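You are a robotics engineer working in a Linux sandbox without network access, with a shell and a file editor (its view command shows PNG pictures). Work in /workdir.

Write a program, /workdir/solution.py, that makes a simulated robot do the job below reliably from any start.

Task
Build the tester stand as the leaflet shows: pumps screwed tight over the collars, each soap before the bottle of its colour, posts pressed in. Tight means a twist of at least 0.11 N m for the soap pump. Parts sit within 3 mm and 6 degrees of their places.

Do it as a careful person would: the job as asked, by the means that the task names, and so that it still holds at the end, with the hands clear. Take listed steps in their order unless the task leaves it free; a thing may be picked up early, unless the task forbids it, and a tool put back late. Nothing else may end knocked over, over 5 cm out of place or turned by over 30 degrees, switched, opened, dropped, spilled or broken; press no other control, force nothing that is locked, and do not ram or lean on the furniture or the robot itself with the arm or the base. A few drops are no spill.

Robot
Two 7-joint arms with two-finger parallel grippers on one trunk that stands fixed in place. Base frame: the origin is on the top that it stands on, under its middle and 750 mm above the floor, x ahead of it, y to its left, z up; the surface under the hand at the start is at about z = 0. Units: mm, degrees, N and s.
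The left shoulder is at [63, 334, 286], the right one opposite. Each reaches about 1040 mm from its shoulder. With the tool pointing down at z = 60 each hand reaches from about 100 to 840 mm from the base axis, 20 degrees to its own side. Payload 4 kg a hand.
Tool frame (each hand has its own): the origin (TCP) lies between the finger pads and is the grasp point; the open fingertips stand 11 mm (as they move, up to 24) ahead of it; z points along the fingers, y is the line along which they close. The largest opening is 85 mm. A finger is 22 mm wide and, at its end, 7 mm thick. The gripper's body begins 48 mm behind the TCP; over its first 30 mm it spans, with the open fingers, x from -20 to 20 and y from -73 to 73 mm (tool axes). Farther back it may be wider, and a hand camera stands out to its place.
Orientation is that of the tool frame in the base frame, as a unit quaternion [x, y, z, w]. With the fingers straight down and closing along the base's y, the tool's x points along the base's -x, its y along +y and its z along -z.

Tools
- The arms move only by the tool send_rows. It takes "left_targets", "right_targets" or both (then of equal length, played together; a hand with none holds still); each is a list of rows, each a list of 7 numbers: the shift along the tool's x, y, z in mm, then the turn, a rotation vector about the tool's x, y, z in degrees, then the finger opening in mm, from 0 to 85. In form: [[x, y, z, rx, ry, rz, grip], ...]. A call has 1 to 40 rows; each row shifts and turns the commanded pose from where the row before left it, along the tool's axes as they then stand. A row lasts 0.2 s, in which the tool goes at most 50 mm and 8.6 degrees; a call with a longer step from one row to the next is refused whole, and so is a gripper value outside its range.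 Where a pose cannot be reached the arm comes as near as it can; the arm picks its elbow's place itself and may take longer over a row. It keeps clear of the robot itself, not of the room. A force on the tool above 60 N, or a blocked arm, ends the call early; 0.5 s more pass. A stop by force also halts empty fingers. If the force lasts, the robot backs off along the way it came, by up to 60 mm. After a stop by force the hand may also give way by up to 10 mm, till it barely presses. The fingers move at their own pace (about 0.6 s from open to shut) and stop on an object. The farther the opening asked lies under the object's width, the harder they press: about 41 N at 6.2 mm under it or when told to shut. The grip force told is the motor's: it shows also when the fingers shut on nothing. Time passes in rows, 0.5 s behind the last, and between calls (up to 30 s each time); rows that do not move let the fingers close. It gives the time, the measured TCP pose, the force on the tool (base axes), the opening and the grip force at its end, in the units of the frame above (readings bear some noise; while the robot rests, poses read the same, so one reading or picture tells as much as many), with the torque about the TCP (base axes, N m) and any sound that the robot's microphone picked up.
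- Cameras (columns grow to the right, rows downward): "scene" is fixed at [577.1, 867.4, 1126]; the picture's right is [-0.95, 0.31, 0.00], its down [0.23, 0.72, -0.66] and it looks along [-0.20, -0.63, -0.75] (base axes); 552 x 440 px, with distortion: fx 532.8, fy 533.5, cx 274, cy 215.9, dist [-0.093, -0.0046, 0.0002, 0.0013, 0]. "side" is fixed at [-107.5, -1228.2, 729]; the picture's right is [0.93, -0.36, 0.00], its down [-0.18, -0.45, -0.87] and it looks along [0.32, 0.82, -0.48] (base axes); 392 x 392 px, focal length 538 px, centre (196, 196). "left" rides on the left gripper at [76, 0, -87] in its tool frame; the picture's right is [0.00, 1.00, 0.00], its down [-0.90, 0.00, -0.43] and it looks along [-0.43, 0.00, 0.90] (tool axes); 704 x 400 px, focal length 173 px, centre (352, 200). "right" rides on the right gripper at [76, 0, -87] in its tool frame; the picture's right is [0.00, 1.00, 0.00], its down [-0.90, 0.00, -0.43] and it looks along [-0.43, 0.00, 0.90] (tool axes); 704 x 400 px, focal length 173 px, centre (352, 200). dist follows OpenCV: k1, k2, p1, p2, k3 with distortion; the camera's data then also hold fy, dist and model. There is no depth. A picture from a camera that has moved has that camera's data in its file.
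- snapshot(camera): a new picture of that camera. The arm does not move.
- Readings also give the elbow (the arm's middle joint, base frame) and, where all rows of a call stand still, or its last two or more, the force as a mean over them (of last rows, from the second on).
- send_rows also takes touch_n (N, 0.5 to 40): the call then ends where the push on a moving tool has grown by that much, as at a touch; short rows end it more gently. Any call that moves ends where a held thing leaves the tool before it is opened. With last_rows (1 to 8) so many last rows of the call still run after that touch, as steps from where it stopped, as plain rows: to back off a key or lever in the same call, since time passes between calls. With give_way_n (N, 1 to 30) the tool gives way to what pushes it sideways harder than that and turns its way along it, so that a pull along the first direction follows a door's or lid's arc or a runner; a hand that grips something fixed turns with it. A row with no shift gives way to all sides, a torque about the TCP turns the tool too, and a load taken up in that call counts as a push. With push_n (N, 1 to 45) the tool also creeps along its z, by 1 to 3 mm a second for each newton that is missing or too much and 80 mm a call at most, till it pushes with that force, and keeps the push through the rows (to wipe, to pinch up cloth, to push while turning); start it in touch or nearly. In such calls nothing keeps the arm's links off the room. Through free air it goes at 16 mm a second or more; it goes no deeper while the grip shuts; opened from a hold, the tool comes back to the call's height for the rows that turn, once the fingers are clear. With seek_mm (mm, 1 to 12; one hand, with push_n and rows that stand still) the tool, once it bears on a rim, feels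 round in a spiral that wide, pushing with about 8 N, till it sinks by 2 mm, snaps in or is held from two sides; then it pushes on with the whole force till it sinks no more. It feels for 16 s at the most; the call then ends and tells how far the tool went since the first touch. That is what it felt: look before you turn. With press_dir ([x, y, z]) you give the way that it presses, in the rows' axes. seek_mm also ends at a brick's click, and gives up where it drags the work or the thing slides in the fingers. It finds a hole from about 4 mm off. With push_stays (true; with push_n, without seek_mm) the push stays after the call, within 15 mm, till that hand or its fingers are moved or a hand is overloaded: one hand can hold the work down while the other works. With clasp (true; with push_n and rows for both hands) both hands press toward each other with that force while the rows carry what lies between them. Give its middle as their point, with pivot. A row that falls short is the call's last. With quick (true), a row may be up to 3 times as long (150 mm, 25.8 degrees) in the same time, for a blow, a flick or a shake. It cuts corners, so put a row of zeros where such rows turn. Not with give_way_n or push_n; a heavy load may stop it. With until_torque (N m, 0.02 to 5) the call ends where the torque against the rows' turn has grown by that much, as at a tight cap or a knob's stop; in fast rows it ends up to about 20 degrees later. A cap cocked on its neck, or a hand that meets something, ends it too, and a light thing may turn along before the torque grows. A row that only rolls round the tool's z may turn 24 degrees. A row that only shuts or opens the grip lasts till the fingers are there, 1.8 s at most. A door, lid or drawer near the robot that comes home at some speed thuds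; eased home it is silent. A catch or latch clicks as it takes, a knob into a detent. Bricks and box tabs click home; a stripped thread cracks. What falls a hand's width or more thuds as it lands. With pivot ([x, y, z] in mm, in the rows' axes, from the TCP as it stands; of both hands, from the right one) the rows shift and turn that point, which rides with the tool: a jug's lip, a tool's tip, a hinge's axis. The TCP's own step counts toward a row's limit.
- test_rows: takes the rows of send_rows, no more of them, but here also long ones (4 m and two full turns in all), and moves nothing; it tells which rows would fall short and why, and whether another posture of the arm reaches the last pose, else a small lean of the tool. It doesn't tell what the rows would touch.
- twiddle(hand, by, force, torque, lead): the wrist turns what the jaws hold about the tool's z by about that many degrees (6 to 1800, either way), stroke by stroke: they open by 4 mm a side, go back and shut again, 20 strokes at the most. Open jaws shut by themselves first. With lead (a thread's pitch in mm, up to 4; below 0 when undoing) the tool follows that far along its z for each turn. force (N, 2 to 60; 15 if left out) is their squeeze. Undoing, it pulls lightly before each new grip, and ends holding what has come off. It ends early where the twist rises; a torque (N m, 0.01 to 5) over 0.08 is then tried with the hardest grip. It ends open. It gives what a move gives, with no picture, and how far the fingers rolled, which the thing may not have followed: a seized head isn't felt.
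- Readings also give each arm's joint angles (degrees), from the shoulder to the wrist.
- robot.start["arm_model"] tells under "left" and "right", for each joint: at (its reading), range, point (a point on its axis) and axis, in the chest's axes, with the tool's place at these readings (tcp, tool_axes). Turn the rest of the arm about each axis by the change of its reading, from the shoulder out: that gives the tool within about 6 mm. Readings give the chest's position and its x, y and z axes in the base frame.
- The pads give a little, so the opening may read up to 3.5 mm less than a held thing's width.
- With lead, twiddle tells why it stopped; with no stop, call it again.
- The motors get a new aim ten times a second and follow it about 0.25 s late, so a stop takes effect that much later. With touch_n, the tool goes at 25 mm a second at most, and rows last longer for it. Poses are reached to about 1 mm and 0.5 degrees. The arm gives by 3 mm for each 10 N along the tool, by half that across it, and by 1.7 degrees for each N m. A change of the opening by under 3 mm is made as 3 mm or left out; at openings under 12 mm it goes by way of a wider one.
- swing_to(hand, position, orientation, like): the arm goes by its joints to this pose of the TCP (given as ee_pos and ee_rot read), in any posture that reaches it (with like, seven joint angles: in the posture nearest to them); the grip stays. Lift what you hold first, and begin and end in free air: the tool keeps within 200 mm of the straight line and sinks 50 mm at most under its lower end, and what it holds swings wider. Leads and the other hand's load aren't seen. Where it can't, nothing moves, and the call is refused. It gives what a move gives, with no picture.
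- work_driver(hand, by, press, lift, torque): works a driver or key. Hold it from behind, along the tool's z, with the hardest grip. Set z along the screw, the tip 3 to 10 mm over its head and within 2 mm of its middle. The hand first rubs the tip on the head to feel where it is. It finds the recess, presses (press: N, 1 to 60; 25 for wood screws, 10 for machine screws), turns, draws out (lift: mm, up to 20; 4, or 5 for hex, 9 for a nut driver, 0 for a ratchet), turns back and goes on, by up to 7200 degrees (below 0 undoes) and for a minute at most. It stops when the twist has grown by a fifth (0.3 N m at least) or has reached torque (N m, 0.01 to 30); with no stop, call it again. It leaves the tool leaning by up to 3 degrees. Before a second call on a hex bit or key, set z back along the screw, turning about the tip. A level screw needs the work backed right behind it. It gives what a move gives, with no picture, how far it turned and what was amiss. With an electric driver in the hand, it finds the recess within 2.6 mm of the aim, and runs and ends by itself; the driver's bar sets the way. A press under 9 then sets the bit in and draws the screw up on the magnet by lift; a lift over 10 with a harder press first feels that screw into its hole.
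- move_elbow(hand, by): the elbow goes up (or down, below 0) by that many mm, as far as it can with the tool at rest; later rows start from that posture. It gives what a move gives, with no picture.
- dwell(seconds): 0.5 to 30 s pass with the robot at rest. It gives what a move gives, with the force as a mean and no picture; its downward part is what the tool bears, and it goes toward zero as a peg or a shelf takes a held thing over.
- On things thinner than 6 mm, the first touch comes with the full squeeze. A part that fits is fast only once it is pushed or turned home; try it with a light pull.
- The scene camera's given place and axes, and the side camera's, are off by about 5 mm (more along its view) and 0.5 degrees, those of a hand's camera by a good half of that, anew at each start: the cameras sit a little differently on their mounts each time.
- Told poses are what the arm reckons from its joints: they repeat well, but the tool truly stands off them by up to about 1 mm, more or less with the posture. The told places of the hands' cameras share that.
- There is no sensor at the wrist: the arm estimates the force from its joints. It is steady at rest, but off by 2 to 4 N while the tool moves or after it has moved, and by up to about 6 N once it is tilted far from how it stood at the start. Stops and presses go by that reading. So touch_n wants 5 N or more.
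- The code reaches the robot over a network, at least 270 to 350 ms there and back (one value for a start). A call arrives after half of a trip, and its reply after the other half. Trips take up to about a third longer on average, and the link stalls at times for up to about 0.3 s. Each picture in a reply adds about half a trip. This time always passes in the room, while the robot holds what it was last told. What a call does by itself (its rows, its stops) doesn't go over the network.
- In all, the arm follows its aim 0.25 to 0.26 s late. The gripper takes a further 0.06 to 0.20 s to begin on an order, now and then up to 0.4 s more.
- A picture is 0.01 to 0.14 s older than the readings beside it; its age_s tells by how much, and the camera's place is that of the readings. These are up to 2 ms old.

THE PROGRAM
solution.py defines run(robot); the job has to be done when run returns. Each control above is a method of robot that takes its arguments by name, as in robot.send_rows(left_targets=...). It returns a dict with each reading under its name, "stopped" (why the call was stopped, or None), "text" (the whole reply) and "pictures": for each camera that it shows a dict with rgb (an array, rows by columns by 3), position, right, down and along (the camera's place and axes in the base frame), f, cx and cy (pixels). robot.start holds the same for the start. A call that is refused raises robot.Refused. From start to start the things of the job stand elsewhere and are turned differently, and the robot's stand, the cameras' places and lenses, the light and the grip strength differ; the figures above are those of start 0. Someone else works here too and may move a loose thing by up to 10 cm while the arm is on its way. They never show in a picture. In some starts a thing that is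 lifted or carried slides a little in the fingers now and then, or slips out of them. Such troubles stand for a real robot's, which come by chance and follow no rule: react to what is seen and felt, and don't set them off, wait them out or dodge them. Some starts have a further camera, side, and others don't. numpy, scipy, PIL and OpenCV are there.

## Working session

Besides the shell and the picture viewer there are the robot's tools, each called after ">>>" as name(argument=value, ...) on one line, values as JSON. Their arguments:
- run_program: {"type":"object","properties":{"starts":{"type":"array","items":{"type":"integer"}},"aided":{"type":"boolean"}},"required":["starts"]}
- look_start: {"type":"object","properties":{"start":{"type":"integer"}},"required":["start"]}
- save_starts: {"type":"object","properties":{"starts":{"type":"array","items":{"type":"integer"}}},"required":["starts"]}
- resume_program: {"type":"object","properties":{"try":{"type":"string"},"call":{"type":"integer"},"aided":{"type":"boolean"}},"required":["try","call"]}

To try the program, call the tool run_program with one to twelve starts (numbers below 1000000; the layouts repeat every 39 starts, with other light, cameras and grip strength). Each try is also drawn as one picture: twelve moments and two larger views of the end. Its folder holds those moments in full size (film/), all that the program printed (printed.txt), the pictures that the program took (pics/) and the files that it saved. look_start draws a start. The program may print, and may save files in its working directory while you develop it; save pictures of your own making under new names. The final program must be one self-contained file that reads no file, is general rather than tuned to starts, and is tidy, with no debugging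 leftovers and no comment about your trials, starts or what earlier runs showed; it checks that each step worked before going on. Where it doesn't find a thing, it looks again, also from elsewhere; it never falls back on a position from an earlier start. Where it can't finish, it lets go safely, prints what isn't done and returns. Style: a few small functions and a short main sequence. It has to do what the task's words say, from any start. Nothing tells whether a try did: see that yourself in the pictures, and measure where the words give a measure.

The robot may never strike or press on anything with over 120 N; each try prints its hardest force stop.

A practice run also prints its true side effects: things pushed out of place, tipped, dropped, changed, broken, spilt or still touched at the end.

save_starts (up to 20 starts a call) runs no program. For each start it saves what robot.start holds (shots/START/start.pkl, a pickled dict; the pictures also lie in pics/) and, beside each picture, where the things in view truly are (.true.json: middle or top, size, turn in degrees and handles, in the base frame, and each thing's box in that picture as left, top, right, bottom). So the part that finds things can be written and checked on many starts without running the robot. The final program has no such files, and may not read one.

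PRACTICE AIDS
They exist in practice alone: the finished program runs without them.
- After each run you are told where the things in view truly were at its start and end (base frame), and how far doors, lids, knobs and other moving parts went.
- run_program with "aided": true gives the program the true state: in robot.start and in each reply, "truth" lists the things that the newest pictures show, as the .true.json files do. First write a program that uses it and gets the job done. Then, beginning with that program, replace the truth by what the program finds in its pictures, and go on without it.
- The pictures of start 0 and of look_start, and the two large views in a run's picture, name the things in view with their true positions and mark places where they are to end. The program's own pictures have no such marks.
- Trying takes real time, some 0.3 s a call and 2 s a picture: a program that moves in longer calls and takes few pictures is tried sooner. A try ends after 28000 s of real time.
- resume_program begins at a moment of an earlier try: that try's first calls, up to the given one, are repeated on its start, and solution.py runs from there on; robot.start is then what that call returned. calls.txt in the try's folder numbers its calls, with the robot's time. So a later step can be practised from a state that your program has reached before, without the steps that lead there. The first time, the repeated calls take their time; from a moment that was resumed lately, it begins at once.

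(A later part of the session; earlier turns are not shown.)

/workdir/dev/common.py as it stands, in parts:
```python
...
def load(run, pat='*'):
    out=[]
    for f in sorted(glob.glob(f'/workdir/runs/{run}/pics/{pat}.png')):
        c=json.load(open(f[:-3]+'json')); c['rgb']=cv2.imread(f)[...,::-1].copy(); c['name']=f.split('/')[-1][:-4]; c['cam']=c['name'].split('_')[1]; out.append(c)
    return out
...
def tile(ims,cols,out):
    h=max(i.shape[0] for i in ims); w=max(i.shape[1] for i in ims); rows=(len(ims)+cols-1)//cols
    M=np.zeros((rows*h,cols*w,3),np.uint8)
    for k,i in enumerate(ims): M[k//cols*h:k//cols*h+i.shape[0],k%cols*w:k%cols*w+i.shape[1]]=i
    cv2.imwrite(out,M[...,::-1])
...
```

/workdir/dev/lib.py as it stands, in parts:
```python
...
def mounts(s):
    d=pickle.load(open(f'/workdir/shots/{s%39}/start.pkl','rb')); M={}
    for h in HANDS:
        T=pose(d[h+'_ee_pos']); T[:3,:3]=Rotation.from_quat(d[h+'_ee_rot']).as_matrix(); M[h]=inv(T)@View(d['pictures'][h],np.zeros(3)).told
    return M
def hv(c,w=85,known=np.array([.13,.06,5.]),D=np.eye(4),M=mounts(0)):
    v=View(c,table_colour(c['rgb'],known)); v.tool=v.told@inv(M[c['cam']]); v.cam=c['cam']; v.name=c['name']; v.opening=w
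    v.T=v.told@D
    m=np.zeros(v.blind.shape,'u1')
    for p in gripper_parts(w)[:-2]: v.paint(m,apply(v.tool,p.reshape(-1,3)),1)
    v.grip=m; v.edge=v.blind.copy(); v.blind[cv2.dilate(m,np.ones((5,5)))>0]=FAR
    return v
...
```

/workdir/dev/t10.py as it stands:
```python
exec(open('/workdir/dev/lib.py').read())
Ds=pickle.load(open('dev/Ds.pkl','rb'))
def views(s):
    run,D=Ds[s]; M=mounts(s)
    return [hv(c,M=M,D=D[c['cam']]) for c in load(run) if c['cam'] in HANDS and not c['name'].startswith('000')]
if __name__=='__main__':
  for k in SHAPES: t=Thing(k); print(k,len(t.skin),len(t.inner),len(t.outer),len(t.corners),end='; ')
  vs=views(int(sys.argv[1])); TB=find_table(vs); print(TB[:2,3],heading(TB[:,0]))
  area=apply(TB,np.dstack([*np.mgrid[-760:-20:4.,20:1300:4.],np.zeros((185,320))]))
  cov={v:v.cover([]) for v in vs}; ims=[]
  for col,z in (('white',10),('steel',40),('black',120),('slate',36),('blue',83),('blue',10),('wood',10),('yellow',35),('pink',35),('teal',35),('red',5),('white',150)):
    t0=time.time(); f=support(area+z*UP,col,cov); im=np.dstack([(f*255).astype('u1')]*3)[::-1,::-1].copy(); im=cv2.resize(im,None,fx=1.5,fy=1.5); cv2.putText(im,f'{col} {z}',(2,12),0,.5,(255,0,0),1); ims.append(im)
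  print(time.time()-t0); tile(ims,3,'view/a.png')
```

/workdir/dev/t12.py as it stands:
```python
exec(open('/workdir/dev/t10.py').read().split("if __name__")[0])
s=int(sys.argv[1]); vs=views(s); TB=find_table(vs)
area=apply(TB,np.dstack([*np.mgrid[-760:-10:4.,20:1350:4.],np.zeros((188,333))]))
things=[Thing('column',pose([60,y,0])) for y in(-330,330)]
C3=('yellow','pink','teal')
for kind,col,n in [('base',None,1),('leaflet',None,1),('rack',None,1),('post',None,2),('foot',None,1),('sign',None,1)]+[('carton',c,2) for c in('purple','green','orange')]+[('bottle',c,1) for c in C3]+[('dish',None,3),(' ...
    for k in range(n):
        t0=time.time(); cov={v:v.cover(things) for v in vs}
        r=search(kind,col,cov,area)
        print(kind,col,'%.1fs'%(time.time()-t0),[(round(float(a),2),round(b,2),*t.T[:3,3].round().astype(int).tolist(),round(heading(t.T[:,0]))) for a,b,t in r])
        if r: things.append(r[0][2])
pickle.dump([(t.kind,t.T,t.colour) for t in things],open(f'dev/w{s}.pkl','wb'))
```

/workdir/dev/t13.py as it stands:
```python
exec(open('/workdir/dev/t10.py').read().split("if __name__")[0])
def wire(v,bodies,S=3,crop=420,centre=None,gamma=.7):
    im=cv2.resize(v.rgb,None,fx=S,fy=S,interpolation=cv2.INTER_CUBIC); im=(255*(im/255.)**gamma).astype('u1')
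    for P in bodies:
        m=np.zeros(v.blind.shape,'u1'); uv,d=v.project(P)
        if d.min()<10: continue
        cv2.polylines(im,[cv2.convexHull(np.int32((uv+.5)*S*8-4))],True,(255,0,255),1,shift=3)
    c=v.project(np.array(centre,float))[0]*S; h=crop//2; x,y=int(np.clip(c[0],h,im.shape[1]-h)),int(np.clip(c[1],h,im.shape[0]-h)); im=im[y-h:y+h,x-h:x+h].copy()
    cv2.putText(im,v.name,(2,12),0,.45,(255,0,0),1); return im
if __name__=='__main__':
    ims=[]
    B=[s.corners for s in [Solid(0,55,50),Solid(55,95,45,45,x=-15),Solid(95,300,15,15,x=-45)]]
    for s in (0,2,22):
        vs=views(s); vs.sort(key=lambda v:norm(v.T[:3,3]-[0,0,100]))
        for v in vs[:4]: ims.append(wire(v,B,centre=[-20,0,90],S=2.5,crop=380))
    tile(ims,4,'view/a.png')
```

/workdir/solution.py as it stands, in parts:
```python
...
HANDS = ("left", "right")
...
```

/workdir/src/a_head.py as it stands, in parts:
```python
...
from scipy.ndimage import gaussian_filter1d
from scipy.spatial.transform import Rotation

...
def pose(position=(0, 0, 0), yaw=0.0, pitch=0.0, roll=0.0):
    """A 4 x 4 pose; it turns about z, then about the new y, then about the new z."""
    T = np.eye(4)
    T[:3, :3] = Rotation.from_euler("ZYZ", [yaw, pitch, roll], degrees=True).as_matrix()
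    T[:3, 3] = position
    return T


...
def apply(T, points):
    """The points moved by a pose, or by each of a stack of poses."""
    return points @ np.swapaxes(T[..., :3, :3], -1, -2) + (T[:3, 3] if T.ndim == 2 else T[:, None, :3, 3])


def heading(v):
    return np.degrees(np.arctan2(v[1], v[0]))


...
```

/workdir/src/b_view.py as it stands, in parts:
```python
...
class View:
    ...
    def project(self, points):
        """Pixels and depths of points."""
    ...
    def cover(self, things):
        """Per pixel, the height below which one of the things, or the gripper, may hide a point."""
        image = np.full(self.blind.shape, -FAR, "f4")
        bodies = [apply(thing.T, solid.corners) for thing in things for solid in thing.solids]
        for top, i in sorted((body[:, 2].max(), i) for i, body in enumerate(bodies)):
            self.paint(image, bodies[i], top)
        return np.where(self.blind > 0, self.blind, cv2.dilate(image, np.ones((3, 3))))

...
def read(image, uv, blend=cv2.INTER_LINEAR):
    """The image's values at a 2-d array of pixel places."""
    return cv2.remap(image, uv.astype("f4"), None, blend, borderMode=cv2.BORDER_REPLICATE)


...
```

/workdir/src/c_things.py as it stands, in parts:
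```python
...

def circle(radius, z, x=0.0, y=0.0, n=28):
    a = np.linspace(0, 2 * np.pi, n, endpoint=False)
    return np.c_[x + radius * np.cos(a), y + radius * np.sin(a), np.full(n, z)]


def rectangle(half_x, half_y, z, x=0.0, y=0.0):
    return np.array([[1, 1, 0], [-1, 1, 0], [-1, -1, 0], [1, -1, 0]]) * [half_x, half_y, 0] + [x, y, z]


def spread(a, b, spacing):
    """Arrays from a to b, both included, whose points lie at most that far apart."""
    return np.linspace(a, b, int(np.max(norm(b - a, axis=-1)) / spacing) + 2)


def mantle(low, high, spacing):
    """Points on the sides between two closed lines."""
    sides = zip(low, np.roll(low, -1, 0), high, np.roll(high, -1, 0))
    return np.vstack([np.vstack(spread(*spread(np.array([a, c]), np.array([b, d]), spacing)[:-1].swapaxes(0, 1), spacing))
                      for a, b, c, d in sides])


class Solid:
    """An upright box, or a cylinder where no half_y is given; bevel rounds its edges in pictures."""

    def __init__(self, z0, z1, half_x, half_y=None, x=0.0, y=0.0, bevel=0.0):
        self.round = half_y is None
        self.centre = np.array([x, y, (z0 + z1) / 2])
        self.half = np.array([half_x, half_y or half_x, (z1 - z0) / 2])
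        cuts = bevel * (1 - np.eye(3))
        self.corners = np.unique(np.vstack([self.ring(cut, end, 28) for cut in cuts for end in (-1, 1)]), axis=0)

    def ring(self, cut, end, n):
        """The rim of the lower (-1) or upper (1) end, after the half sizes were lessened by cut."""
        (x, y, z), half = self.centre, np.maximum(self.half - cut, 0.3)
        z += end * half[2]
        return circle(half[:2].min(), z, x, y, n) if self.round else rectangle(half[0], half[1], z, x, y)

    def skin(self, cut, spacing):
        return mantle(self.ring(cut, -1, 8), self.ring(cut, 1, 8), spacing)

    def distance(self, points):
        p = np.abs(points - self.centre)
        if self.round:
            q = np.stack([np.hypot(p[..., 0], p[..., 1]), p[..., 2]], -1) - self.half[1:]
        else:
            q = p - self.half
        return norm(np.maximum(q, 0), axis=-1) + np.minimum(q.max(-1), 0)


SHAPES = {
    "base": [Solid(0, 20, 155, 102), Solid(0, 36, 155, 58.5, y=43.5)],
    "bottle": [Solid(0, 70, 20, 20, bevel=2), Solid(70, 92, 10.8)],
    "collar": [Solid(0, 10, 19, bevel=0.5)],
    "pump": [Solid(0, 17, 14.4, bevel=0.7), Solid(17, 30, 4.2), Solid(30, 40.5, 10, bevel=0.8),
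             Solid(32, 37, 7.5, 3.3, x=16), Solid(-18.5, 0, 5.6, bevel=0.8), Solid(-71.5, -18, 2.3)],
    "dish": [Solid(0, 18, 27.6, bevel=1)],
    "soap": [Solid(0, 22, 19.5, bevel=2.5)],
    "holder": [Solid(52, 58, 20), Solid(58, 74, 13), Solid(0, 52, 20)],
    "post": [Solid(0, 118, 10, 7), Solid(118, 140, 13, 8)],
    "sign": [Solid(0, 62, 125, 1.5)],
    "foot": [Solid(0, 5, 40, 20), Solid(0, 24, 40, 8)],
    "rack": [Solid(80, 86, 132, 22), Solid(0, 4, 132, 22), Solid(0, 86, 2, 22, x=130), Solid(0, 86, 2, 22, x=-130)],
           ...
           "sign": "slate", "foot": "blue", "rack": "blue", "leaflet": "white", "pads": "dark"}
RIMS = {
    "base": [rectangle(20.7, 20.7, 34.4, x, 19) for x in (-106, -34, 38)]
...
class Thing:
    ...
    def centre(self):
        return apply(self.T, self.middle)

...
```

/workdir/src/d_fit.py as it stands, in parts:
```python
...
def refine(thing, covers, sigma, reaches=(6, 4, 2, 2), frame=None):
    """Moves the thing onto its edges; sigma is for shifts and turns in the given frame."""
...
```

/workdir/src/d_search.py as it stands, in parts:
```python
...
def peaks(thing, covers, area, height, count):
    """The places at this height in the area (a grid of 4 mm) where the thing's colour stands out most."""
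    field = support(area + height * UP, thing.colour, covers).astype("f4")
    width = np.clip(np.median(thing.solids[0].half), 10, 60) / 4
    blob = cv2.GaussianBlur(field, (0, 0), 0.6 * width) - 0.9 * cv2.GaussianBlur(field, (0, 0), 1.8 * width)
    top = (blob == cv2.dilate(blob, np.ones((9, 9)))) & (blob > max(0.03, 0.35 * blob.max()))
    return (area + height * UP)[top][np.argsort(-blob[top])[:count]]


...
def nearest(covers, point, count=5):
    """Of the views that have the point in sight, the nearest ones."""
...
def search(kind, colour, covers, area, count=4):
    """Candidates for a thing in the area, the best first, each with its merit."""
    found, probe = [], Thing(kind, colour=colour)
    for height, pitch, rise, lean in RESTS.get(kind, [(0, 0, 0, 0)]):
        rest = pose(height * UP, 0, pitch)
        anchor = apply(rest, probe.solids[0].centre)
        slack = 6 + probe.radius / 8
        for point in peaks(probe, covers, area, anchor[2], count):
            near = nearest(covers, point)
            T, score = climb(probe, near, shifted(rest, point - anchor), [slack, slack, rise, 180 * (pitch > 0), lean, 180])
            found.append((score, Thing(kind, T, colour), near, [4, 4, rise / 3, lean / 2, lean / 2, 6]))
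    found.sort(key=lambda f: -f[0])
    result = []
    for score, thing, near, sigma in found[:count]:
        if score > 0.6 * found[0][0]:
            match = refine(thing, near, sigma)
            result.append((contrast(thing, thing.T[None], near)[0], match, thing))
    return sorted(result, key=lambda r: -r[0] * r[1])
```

View /workdir/view/a.png

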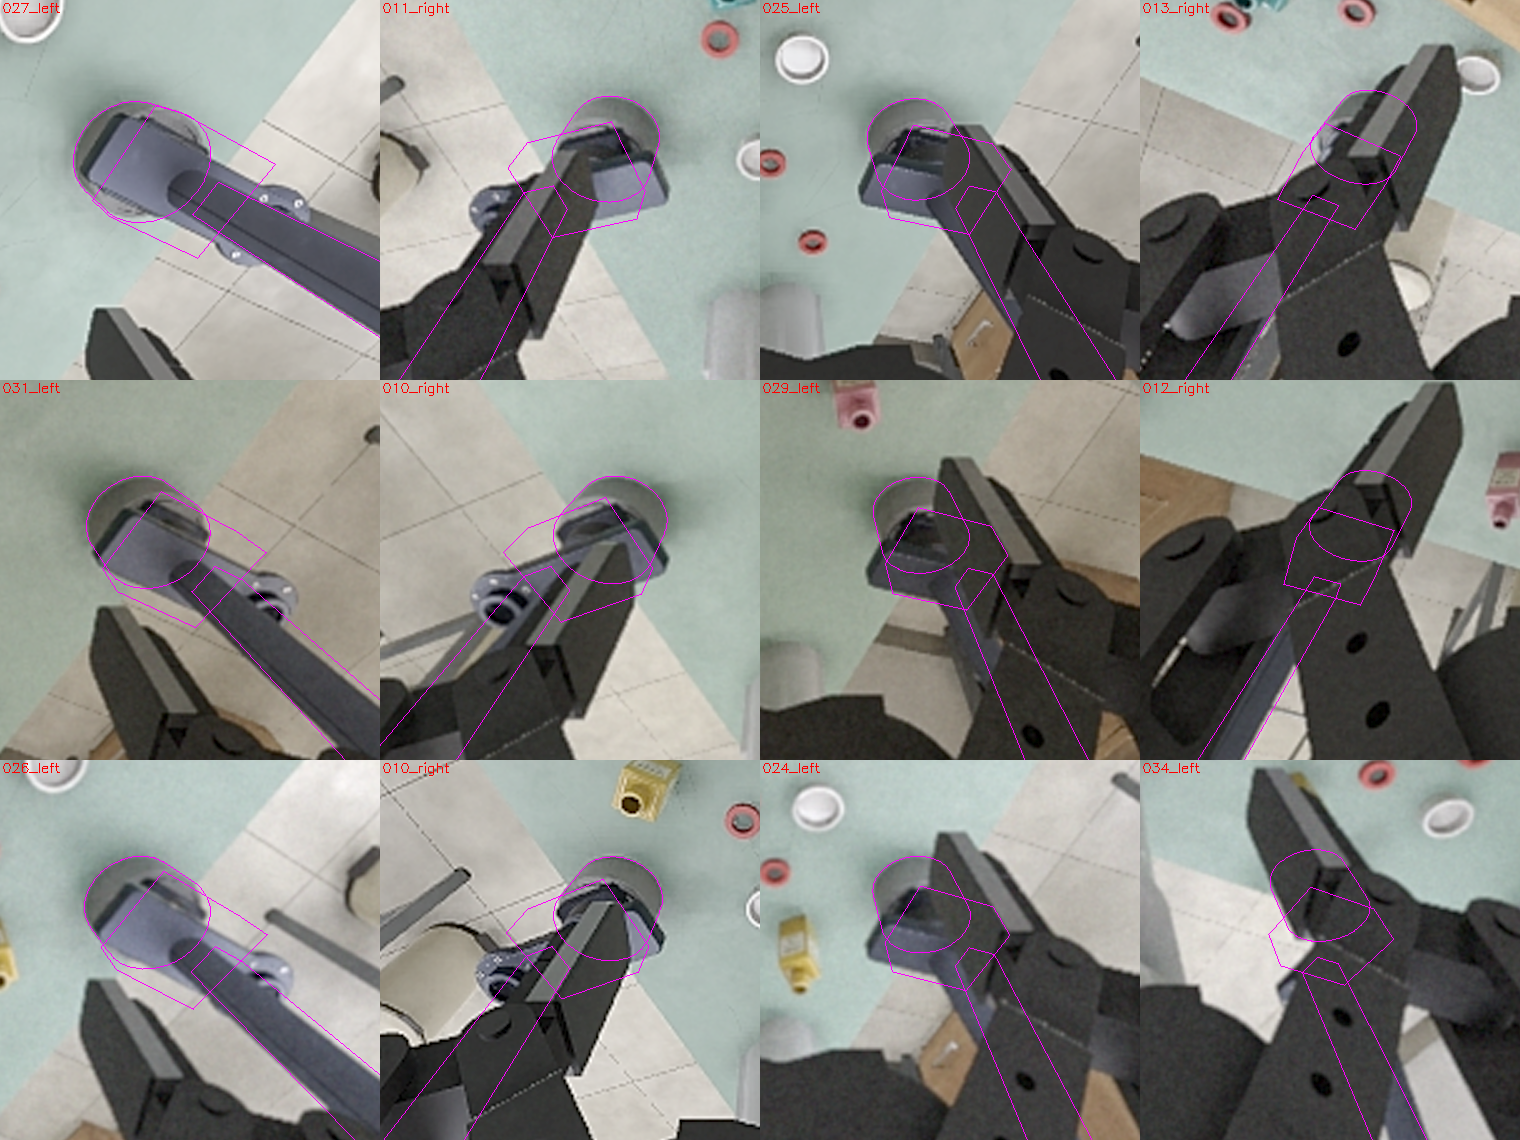

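```bash
cd /workdir; python3 - <<'EOF'
s=open('src/c_things.py').read()
a=s.index('def mantle'); b=s.index('RIMS = {')
s=s[:a]+'''class Solid:
    """A convex body between a lower and an upper rim; bevel breaks its edges."""

    def __init__(self, low, high, bevel=0.0):
        self.rims = np.array([low, high])
        self.centre = self.rims.mean((0, 1))
        cuts = 1 - np.eye(3) if len(low) == 4 else np.array([[0, 0, 1], [1, 1, 0]])
        self.corners = np.unique(np.vstack([self.inset(bevel * cut) for cut in cuts]).reshape(-1, 3), axis=0)
        self.planes = np.unique(ConvexHull(self.corners).equations.round(5), axis=0)

    def inset(self, cut):
        middle = np.concatenate([self.rims.mean(1, keepdims=True)[..., :2], np.full((2, 1, 1), self.centre[2])], -1)
        half = np.abs(self.rims - middle).max(1, keepdims=True)
        return middle + (self.rims - middle) * np.maximum(half - cut, 0.3) / half

    def skin(self, cut, spacing):
        """Points on the sides, which are first drawn in by cut."""
        rims = self.inset(cut)[:, ::1 if self.rims.shape[1] == 4 else 4]
        sides = [spread(rims[:, k - 1], rims[:, k], spacing)[1:] for k in range(rims.shape[1])]
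        return spread(*np.vstack(sides).swapaxes(0, 1), spacing).reshape(-1, 3)

    def distance(self, points):
        return (points @ self.planes[:, :3].T + self.planes[:, 3]).max(-1)


def box(z0, z1, half_x, half_y, x=0.0, y=0.0, bevel=0.0):
    return Solid(rectangle(half_x, half_y, z0, x, y), rectangle(half_x, half_y, z1, x, y), bevel)


def cylinder(z0, z1, radius, bevel=0.0):
    return Solid(circle(radius, z0), circle(radius, z1), bevel)


SHAPES = {
    "base": [box(0, 20, 155, 102), box(0, 36, 155, 58.5, y=43.5)],
    "bottle": [box(0, 70, 20, 20, bevel=2), cylinder(70, 92, 10.8)],
    "collar": [cylinder(0, 10, 19, 0.5)],
    "pump": [cylinder(0, 17, 14.4, 0.7), cylinder(17, 30, 4.2), cylinder(30, 40.5, 10, 0.8),
             box(32, 37, 7.5, 3.3, x=16), cylinder(-18.5, 0, 5.6, 0.8), cylinder(-71.5, -18, 2.3)],
    "dish": [cylinder(0, 18, 27.6, 1)],
    "soap": [cylinder(0, 22, 19.5, 2.5)],
    "holder": [cylinder(0, 52, 20), cylinder(52, 74, 13)],
    "post": [box(118, 140, 13, 8), box(0, 118, 10, 7)],
    "sign": [box(0, 62, 125, 1.5)],
    "foot": [box(0, 5, 40, 20), box(0, 24, 40, 8)],
    "rack": [box(80, 86, 132, 22), box(0, 4, 132, 22), box(0, 86, 2, 22, x=130), box(0, 86, 2, 22, x=-130)],
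    "leaflet": [box(0, 4, 100, 210), Solid(rectangle(100, 210, 0), rectangle(2, 210, 264, x=44))],
    "carton": [box(0, 85, 30, 15)],
    "column": [cylinder(0, 335, 48)],
    "mast": [cylinder(0, 55, 52), box(55, 102, 95, 34, x=-38),
             Solid(rectangle(25, 18, 100, x=-15), rectangle(30, 18, 400, x=-55))],
    "pads": [box(-25.8, 9.5, 10.25, 3.5, y=y) for y in (-46.3, 46.3)],
}
COLOURS = {"base": "wood", "collar": "red", "pump": "white", "dish": "white", "holder": "steel", "post": "black",
           "sign": "slate", "foot": "blue", "rack": "blue", "leaflet": "white", "pads": "dark"}
'''+s[b:]
s=s.replace("def circle(radius, z, x=0.0, y=0.0, n=28):","def circle(radius, z, x=0.0, y=0.0, n=32):")
open('src/c_things.py','w').write(s)
s=open('src/a_head.py').read()
s=s.replace("from scipy.spatial.transform","from scipy.spatial import ConvexHull\nfrom scipy.spatial.transform")
open('src/a_head.py','w').write(s)
s=open('src/d_search.py').read()
s=s.replace("width = np.clip(np.median(thing.solids[0].half), 10, 60) / 4","width = np.clip(np.ptp(thing.solids[0].corners, axis=0)[:2].mean() / 2, 12, 100) / 4")
s=s.replace("slack = 6 + probe.radius / 8","slack = 4 + probe.radius ** 2 / 800")
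open('src/d_search.py','w').write(s)
s=open('dev/t12.py').read()
s=s.replace("for y in(-330,330)]","for y in(-330,330)]+[Thing('mast')]").replace("('leaflet',None,1)","('leaflet',None,2)").replace("20:1350:4.],np.zeros((188,333))","20:1700:4.],np.zeros((188,420))").replace("r=search(kind,col,cov,area)","r=search(kind,col,cov,area if kind=='leaflet' else area[:,:310])")
open('dev/t12.py','w').write(s)
EOF
time python3 dev/t12.py 0 | head -14
```

```text
base None 0.3s [(0.82, 0.31, 323, -116, 0, -96)]
leaflet None 0.6s [(0.4, 0.12, 542, -50, 0, -3), (0.35, 0.14, 353, 817, 0, 6), (0.29, 0.08, 721, 807, 0, 146), (0.25, 0.07, 660, 41, 0, -42)]
leaflet None 0.4s [(0.26, 0.56, 707, 742, 0, 90), (0.37, 0.15, 353, 812, 0, 6), (0.36, 0.05, 756, -220, 0, -147)]
rack None 0.3s [(0.59, 0.61, 406, 219, 0, 89)]
post None 0.4s [(0.29, 0.5, 404, 115, 4, 81), (0.27, 0.32, 408, 161, 4, 23), (0.31, 0.2, 687, 36, 4, -144), (0.27, 0.1, 649, 140, 4, -103)]
post None 0.3s [(0.28, 0.32, 408, 161, 4, -158), (0.29, 0.18, 685, 39, 4, -144), (0.25, 0.16, 647, 139, 4, -83), (0.28, 0.11, 673, 81, 4, -64)]
foot None 0.2s [(0.54, 0.53, 463, -371, 0, 90)]
sign None 0.4s [(0.23, 0.25, 355, 602, 5, -94), (0.26, 0.23, 492, -422, 5, 89), (0.21, 0.19, 680, -196, 5, -95), (0.18, 0.05, 656, 117, 5, 107)]
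carton purple 0.4s [(0.52, 0.35, 250, 608, 0, 93), (0.46, 0.39, 325, 499, 0, -97)]
carton purple 0.2s [(0.47, 0.26, 318, 510, 0, 85)]
carton green 0.4s [(0.53, 0.41, 320, 609, 0, 85), (0.43, 0.31, 397, 498, 0, -102)]
carton green 0.2s [(0.36, 0.27, 405, 497, 0, -91)]
carton orange 0.4s [(0.58, 0.41, 250, 510, 0, -92), (0.38, 0.4, 406, 607, 0, -88)]
carton orange 0.3s [(0.41, 0.3, 399, 607, 0, -100)]
real	0m13.312s
user	0m12.964s
sys	0m0.460s
```

```bash
cd /workdir; cat > dev/t14.py <<'EOF'
exec(open('/workdir/dev/t13.py').read().split("if __name__")[0])
D,_=pickle.load(open('dev/D0.pkl','rb'))
C=[c for c in load('007_start0')+load('008_start0')+[c for c in load('004_start0') if c['name']>'037'] if c['cam'] in HANDS and not c['name'].startswith('000') and c['name'] not in('076_right','078_right','080_right','073_right')]
vs=[hv(c,D=D[c['cam']]) for c in C]; cov={v:v.cover([]) for v in vs}
def sheet(ts,n=4,S=3,crop=380,sig=[4,4,0,0,0,4]):
    t=ts[0]; near=nearest(cov,t.centre,7)
    for u in ts: q=refine(u,near,sig,(8,6,4,2,2)); print(u,round(q,2),u.T[:3,3],round(heading(u.T[:,0]),1))
    return [wire(v,[apply(u.T,s.corners) for u in ts for s in u.solids],centre=t.centre,S=min(S,crop/2.4/t.radius*v.project(t.centre)[1]/173),crop=crop) for v in list(near)[:n]]
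if __name__=='__main__':
    ims=sheet([Thing('post',pose([404,115,4],90)),Thing('post',pose([405,161,4],90))],S=4)
    ims+=sheet([Thing('rack',pose([406,219,0],89))])
    ims+=sheet([Thing('holder',pose([421,-459,0]))],S=5)
    ims+=sheet([Thing('foot',pose([464,-371,0],90)),Thing('sign',pose([464.5,-370.5,5],90))],S=2.5)
    tile(ims,4,'view/a.png')
EOF
python3 dev/t14.py
```

```text
Traceback (most recent call last):
  File "/workdir/dev/t14.py", line 1, in <module>
    exec(open('/workdir/dev/t13.py').read().split("if __name__")[0])
    ~~~~^^^^^^^^^^^^^^^^^^^^^^^^^^^^^^^^^^^^^^^^^^^^^^^^^^^^^^^^^^^^
  File "<string>", line 1
    exec(open('/workdir/dev/t10.py').read().split("
                                                  ^
SyntaxError: unterminated string literal (detected at line 1)
```

View /workdir/view/a.png

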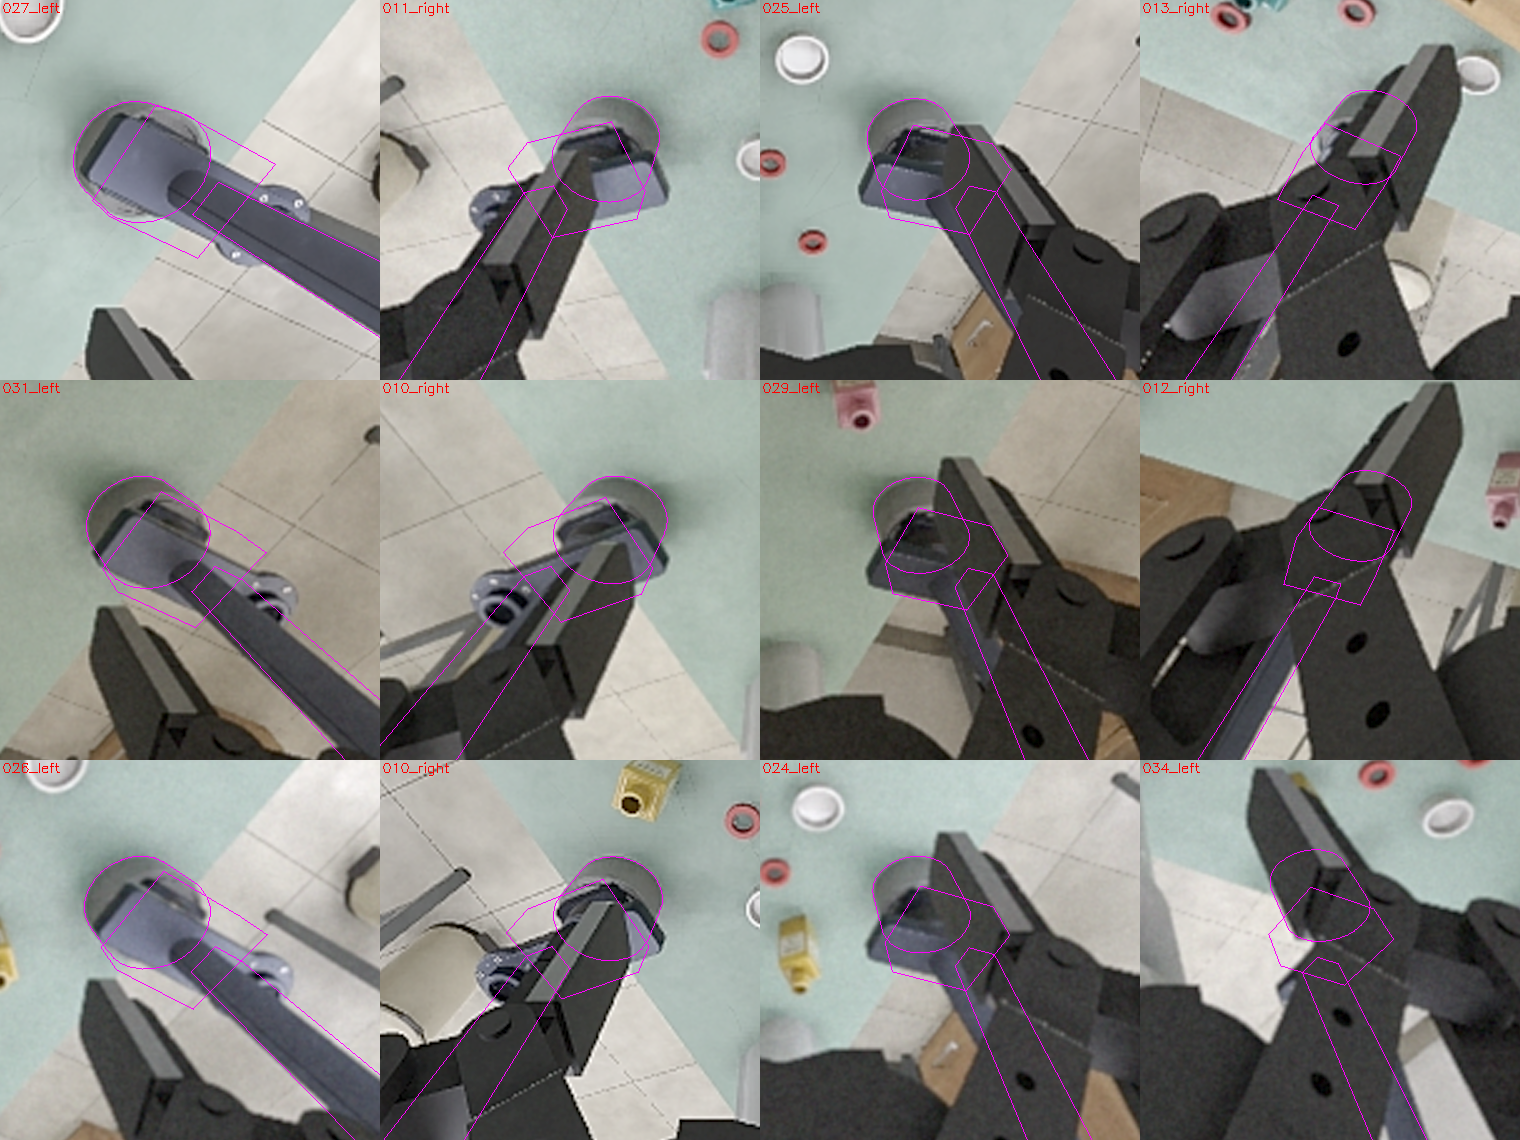

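```bash
cd /workdir; cat >> dev/lib.py <<'EOF'
def views(s):
    run,D=pickle.load(open('/workdir/dev/Ds.pkl','rb'))[s]; M=mounts(s)
    return [hv(c,M=M,D=D[c['cam']]) for c in load(run) if c['cam'] in HANDS and not c['name'].startswith('000')]
def wire(v,bodies,S=3,crop=420,centre=None,gamma=.7):
    im=cv2.resize(v.rgb,None,fx=S,fy=S,interpolation=cv2.INTER_CUBIC); im=(255*(im/255.)**gamma).astype('u1')
    for P in bodies:
        uv,d=v.project(P)
        if d.min()<10: continue
        cv2.polylines(im,[cv2.convexHull(np.int32((uv+.5)*S*8-4))],True,(255,0,255),1,shift=3)
    c=v.project(np.array(centre,float))[0]*S; h=crop//2; x,y=int(np.clip(c[0],h,im.shape[1]-h)),int(np.clip(c[1],h,im.shape[0]-h)); im=im[y-h:y+h,x-h:x+h].copy()
    cv2.putText(im,getattr(v,'name',''),(2,12),0,.45,(255,0,0),1); return im
def bodies(ts): return [apply(u.T,s.corners) for u in ts for s in u.solids]
def views0():
    D,_=pickle.load(open('/workdir/dev/D0.pkl','rb'))
    C=[c for c in load('007_start0')+load('008_start0')+[c for c in load('004_start0') if c['name']>'037'] if c['cam'] in HANDS and not c['name'].startswith('000') and c['name'] not in('076_right','078_right','080_right','073_right')]
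    return [hv(c,D=D[c['cam']]) for c in C]
def sheet(cov,ts,n=4,S=3,crop=380,sig=[4,4,0,0,0,4],skip=0):
    t=ts[0]; near=nearest(cov,t.centre,7+skip)
    for u in ts: q=refine(u,near,sig,(8,6,4,2,2)); print(u,round(q,2),u.T[:3,3],round(heading(u.T[:,0]),1))
    return [wire(v,bodies(ts),centre=t.centre,S=max(1,min(S,crop/2.4/t.radius*v.project(t.centre)[1]/173)),crop=crop) for v in list(near)[skip:n+skip]]
EOF
sed -i "1s/.*/exec(open('\/workdir\/dev\/lib.py').read())/" dev/t12.py
cat > dev/t14.py <<'EOF'
exec(open('/workdir/dev/lib.py').read())
vs=views0(); cov={v:v.cover([]) for v in vs}
ims=sheet(cov,[Thing('post',pose([404,115,4],90)),Thing('post',pose([405,161,4],90))],S=4)
ims+=sheet(cov,[Thing('rack',pose([406,219,0],89))])
ims+=sheet(cov,[Thing('holder',pose([421,-459,0]))],S=5)
ims+=sheet(cov,[Thing('foot',pose([464,-371,0],90)),Thing('sign',pose([464.5,-370.5,5],90))],S=2.5)
tile(ims,4,'view/a.png')
EOF
rm view/a.png; python3 dev/t14.py
```

```text
black post 0.26 [404.46 114.94   4.  ] 78.3
black post 0.23 [405.14 159.82   4.  ] 92.0
blue rack 0.53 [406.56 219.27   0.  ] 88.5
steel holder 0.41 [ 420.75 -460.12    0.  ] 0.5
blue foot 0.48 [ 462.76 -370.84    0.  ] 90.1
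slate sign 0.6 [ 464.56 -370.53    5.  ] 90.0
```

View /workdir/view/a.png

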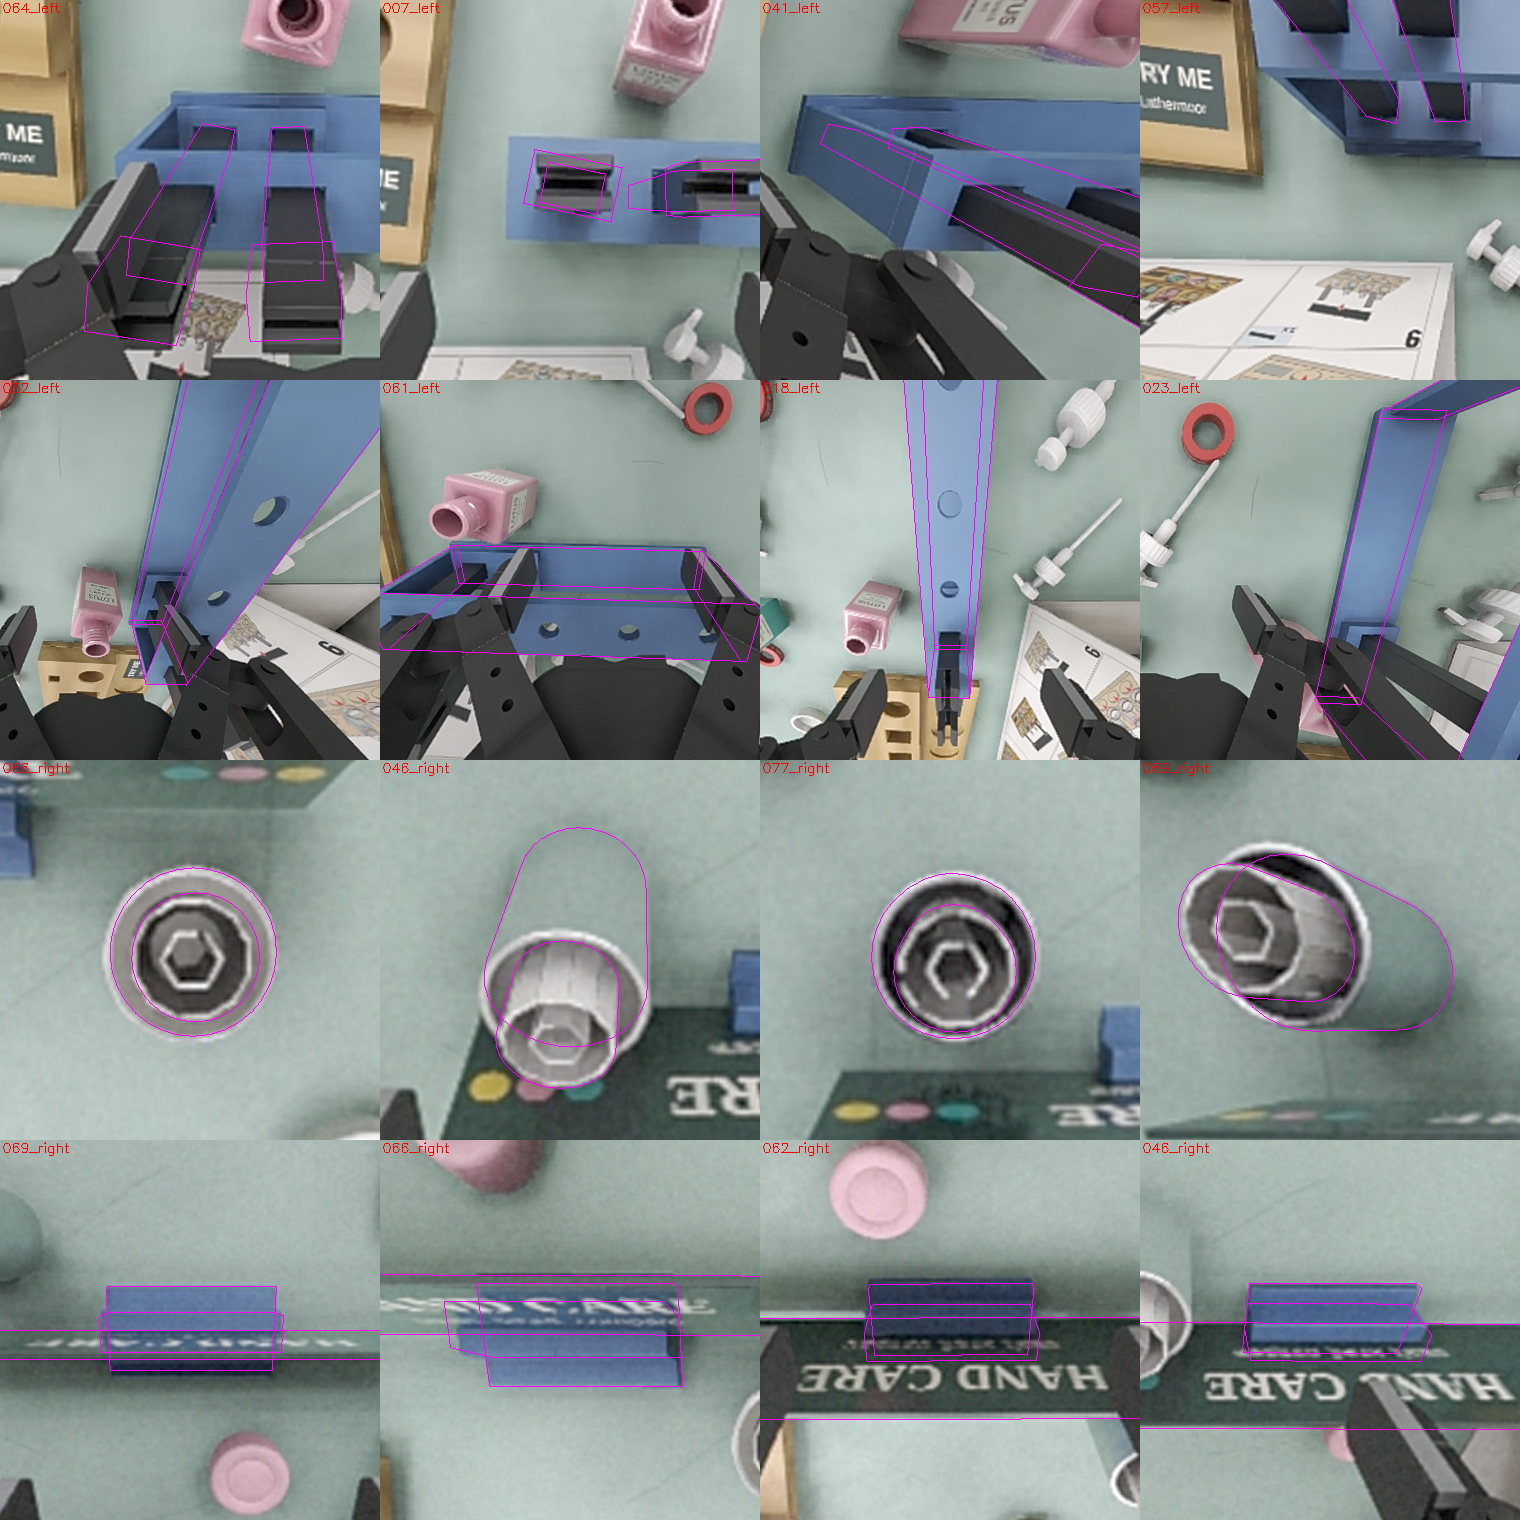

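```bash
cd /workdir; python3 - <<'EOF'
s=open('src/c_things.py').read()
s=s.replace('''[cylinder(0, 52, 20), cylinder(52, 74, 13)]''','''[cylinder(56, 59, 20), cylinder(59, 74, 13.2)]''')
s=s.replace('''[box(118, 140, 13, 8), box(0, 118, 10, 7)]''','''[box(90, 140, 11, 8), box(0, 90, 11, 8)]''')
s=s.replace("box(0, 4, 132, 22)","box(0, 4, 134, 27)")
open('src/c_things.py','w').write(s)
EOF
cat > dev/t14.py <<'EOF'
exec(open('/workdir/dev/lib.py').read())
vs=views0(); cov={v:v.cover([]) for v in vs}
for z in (54,56,58,60,62):
  for r in (12.5,13.2,14):
    SHAPES['holder']=[cylinder(z-2,z,20),cylinder(z,74,r)]; t=Thing('holder',pose([421,-459,0])); print(z,r,round(refine(t,nearest(cov,t.centre,7),[4,4,0,0,0,0]),2),t.T[:2,3],end=' | ')
  print()
for z in (136,138,140,142):
  for hx in (10.5,11,11.5,12):
    SHAPES['post']=[box(90,z,hx,8),box(84,90,hx,8)]; t=Thing('post',pose([405.2,160.5,4],89)); print(z,hx,round(refine(t,nearest(cov,t.centre,9),[4,4,0,0,0,3]),2),t.T[:2,3],end=' | ')
  print()
ims=sheet(cov,[Thing('carton',pose([250,510,0],90),'orange'),Thing('carton',pose([320,503,0],90),'purple'),Thing('carton',pose([400,498,0],90),'green')],S=3,sig=[0]*6,n=8)
L=Thing('leaflet',pose([598,-48,0],0))
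vs=views(0); cov={v:v.cover([]) for v in vs}
for v in [vs[k] for k in (1,3,7,8)]: ims.append(wire(v,bodies([L]),centre=[600,160 if v is not vs[3] else -250,100],S=1.3,crop=380))
tile(ims,4,'view/a.png')
EOF
rm view/a.png; python3 dev/t14.py
```

```text
54 12.5 0.51 [ 420.78 -460.08] | 54 13.2 0.49 [ 420.89 -459.8 ] | 54 14 0.43 [ 420.93 -458.87] | 
56 12.5 0.52 [ 420.65 -459.84] | 56 13.2 0.55 [ 420.63 -459.54] | 56 14 0.48 [ 420.62 -459.19] | 
58 12.5 0.64 [ 420.38 -459.66] | 58 13.2 0.67 [ 420.29 -459.45] | 58 14 0.61 [ 420.06 -459.45] | 
60 12.5 0.79 [ 420.15 -459.52] | 60 13.2 0.79 [ 420.1  -459.45] | 60 14 0.73 [ 419.99 -459.44] | 
62 12.5 0.8 [ 419.96 -459.55] | 62 13.2 0.8 [ 419.93 -459.52] | 62 14 0.75 [ 419.82 -459.51] | 
136 10.5 0.33 [404.72 161.21] | 136 11 0.35 [404.98 161.37] | 136 11.5 0.3 [405.26 161.18] | 136 12 0.28 [405.24 160.86] | 
138 10.5 0.37 [404.79 161.31] | 138 11 0.38 [404.85 161.44] | 138 11.5 0.35 [404.93 161.17] | 138 12 0.33 [404.92 160.87] | 
140 10.5 0.38 [404.84 161.37] | 140 11 0.39 [404.89 161.47] | 140 11.5 0.36 [404.92 161.29] | 140 12 0.33 [404.87 160.76] | 
142 10.5 0.39 [404.83 161.39] | 142 11 0.4 [404.88 161.41] | 142 11.5 0.36 [404.89 160.77] | 142 12 0.32 [404.92 160.47] | 
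orange carton 0.31 [250. 510.   0.] 90.0
purple carton 0.21 [320. 503.   0.] 90.0
green carton 0.15 [400. 498.   0.] 90.0
```

View /workdir/view/a.png

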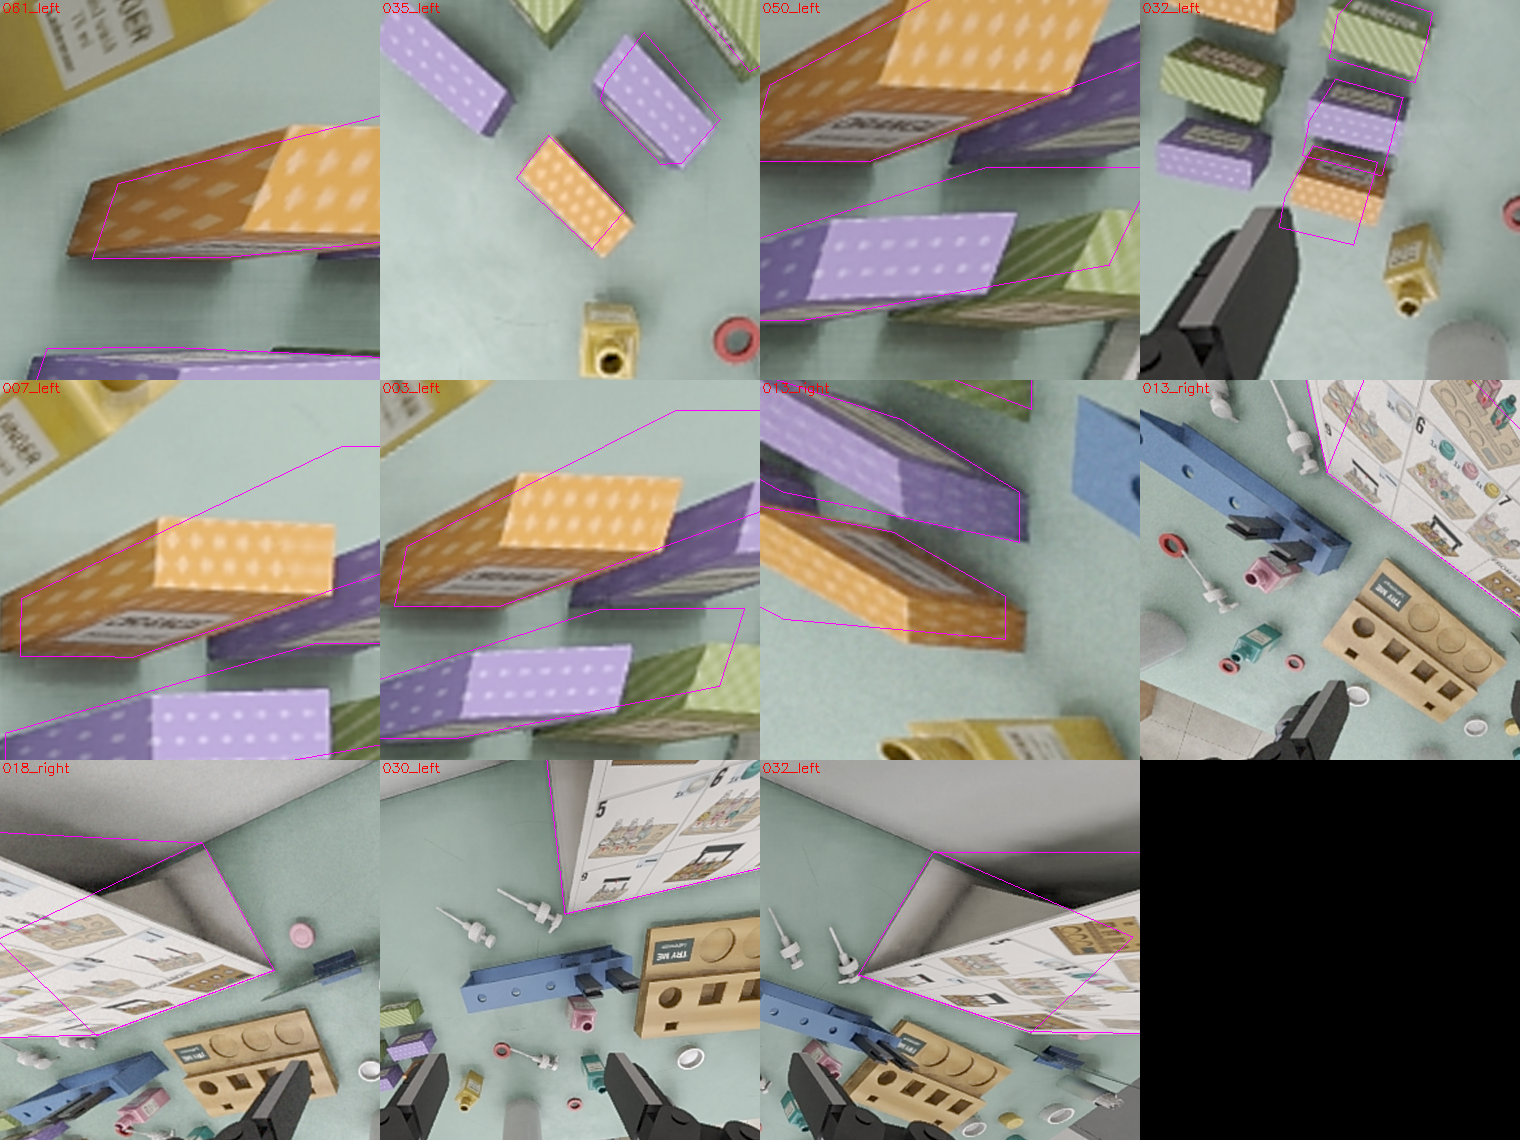

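```bash
cd /workdir; cat > dev/t14.py <<'EOF'
exec(open('/workdir/dev/lib.py').read())
vs=views0(); cov={v:v.cover([]) for v in vs}
for col,p in (('orange',[248,504,0]),('purple',[319,504,0]),('green',[392,500,0])):
  R=[]
  for hx in (34,36,38,40):
   for hy in (14,15,16,17):
    for h in (48,52,56,60,64):
      SHAPES['carton']=[box(0,h,hx,hy)]; t=Thing('carton',pose(p,90),col); R.append((round(refine(t,nearest(cov,t.centre,7),[6,6,0,0,0,2],(10,6,3,2)),2),hx,hy,h,t.T[:2,3].round(1).tolist()))
  print(col,sorted(R)[-3:])
R=[]
for hx in (130,132,134):
 for hy in (21,22,23):
  for by in (24,26,28):
   for h in (84,86,88):
      SHAPES['rack']=[box(h-4,h,hx,hy),box(0,4,hx,by),box(0,h,2,hy,x=hx-2),box(0,h,2,hy,x=2-hx)]; t=Thing('rack',pose([406,219,0],88.5)); R.append((round(refine(t,nearest(cov,t.centre,9),[3,3,0,0,0,1],(4,2,2)),2),hx,hy,by,h,t.T[:2,3].round(1).tolist(),round(heading(t.T[:,0]),1)))
print(sorted(R)[-4:])
EOF
time python3 dev/t14.py
```

```text
orange [(0.79, 36, 15, 52, [250.1, 504.5]), (0.82, 38, 15, 52, [250.0, 505.4]), (0.83, 38, 14, 52, [250.1, 505.2])]
purple [(0.7, 40, 15, 52, [321.7, 507.9]), (0.75, 36, 15, 52, [321.8, 504.1]), (0.8, 38, 15, 52, [321.8, 505.0])]
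green [(0.7, 38, 15, 48, [394.0, 505.3]), (0.71, 36, 15, 52, [393.8, 504.2]), (0.76, 38, 15, 52, [393.9, 505.0])]
[(0.6, 130, 22, 28, 86, [406.8, 221.3], np.float64(88.4)), (0.61, 132, 22, 28, 84, [406.6, 219.3], np.float64(88.5)), (0.64, 132, 22, 26, 86, [406.5, 219.2], np.float64(88.6)), (0.7, 132, 22, 28, 86, [406.8, 219.3], np.float64(88.5))]
real	0m19.615s
user	0m19.054s
sys	0m0.691s
```

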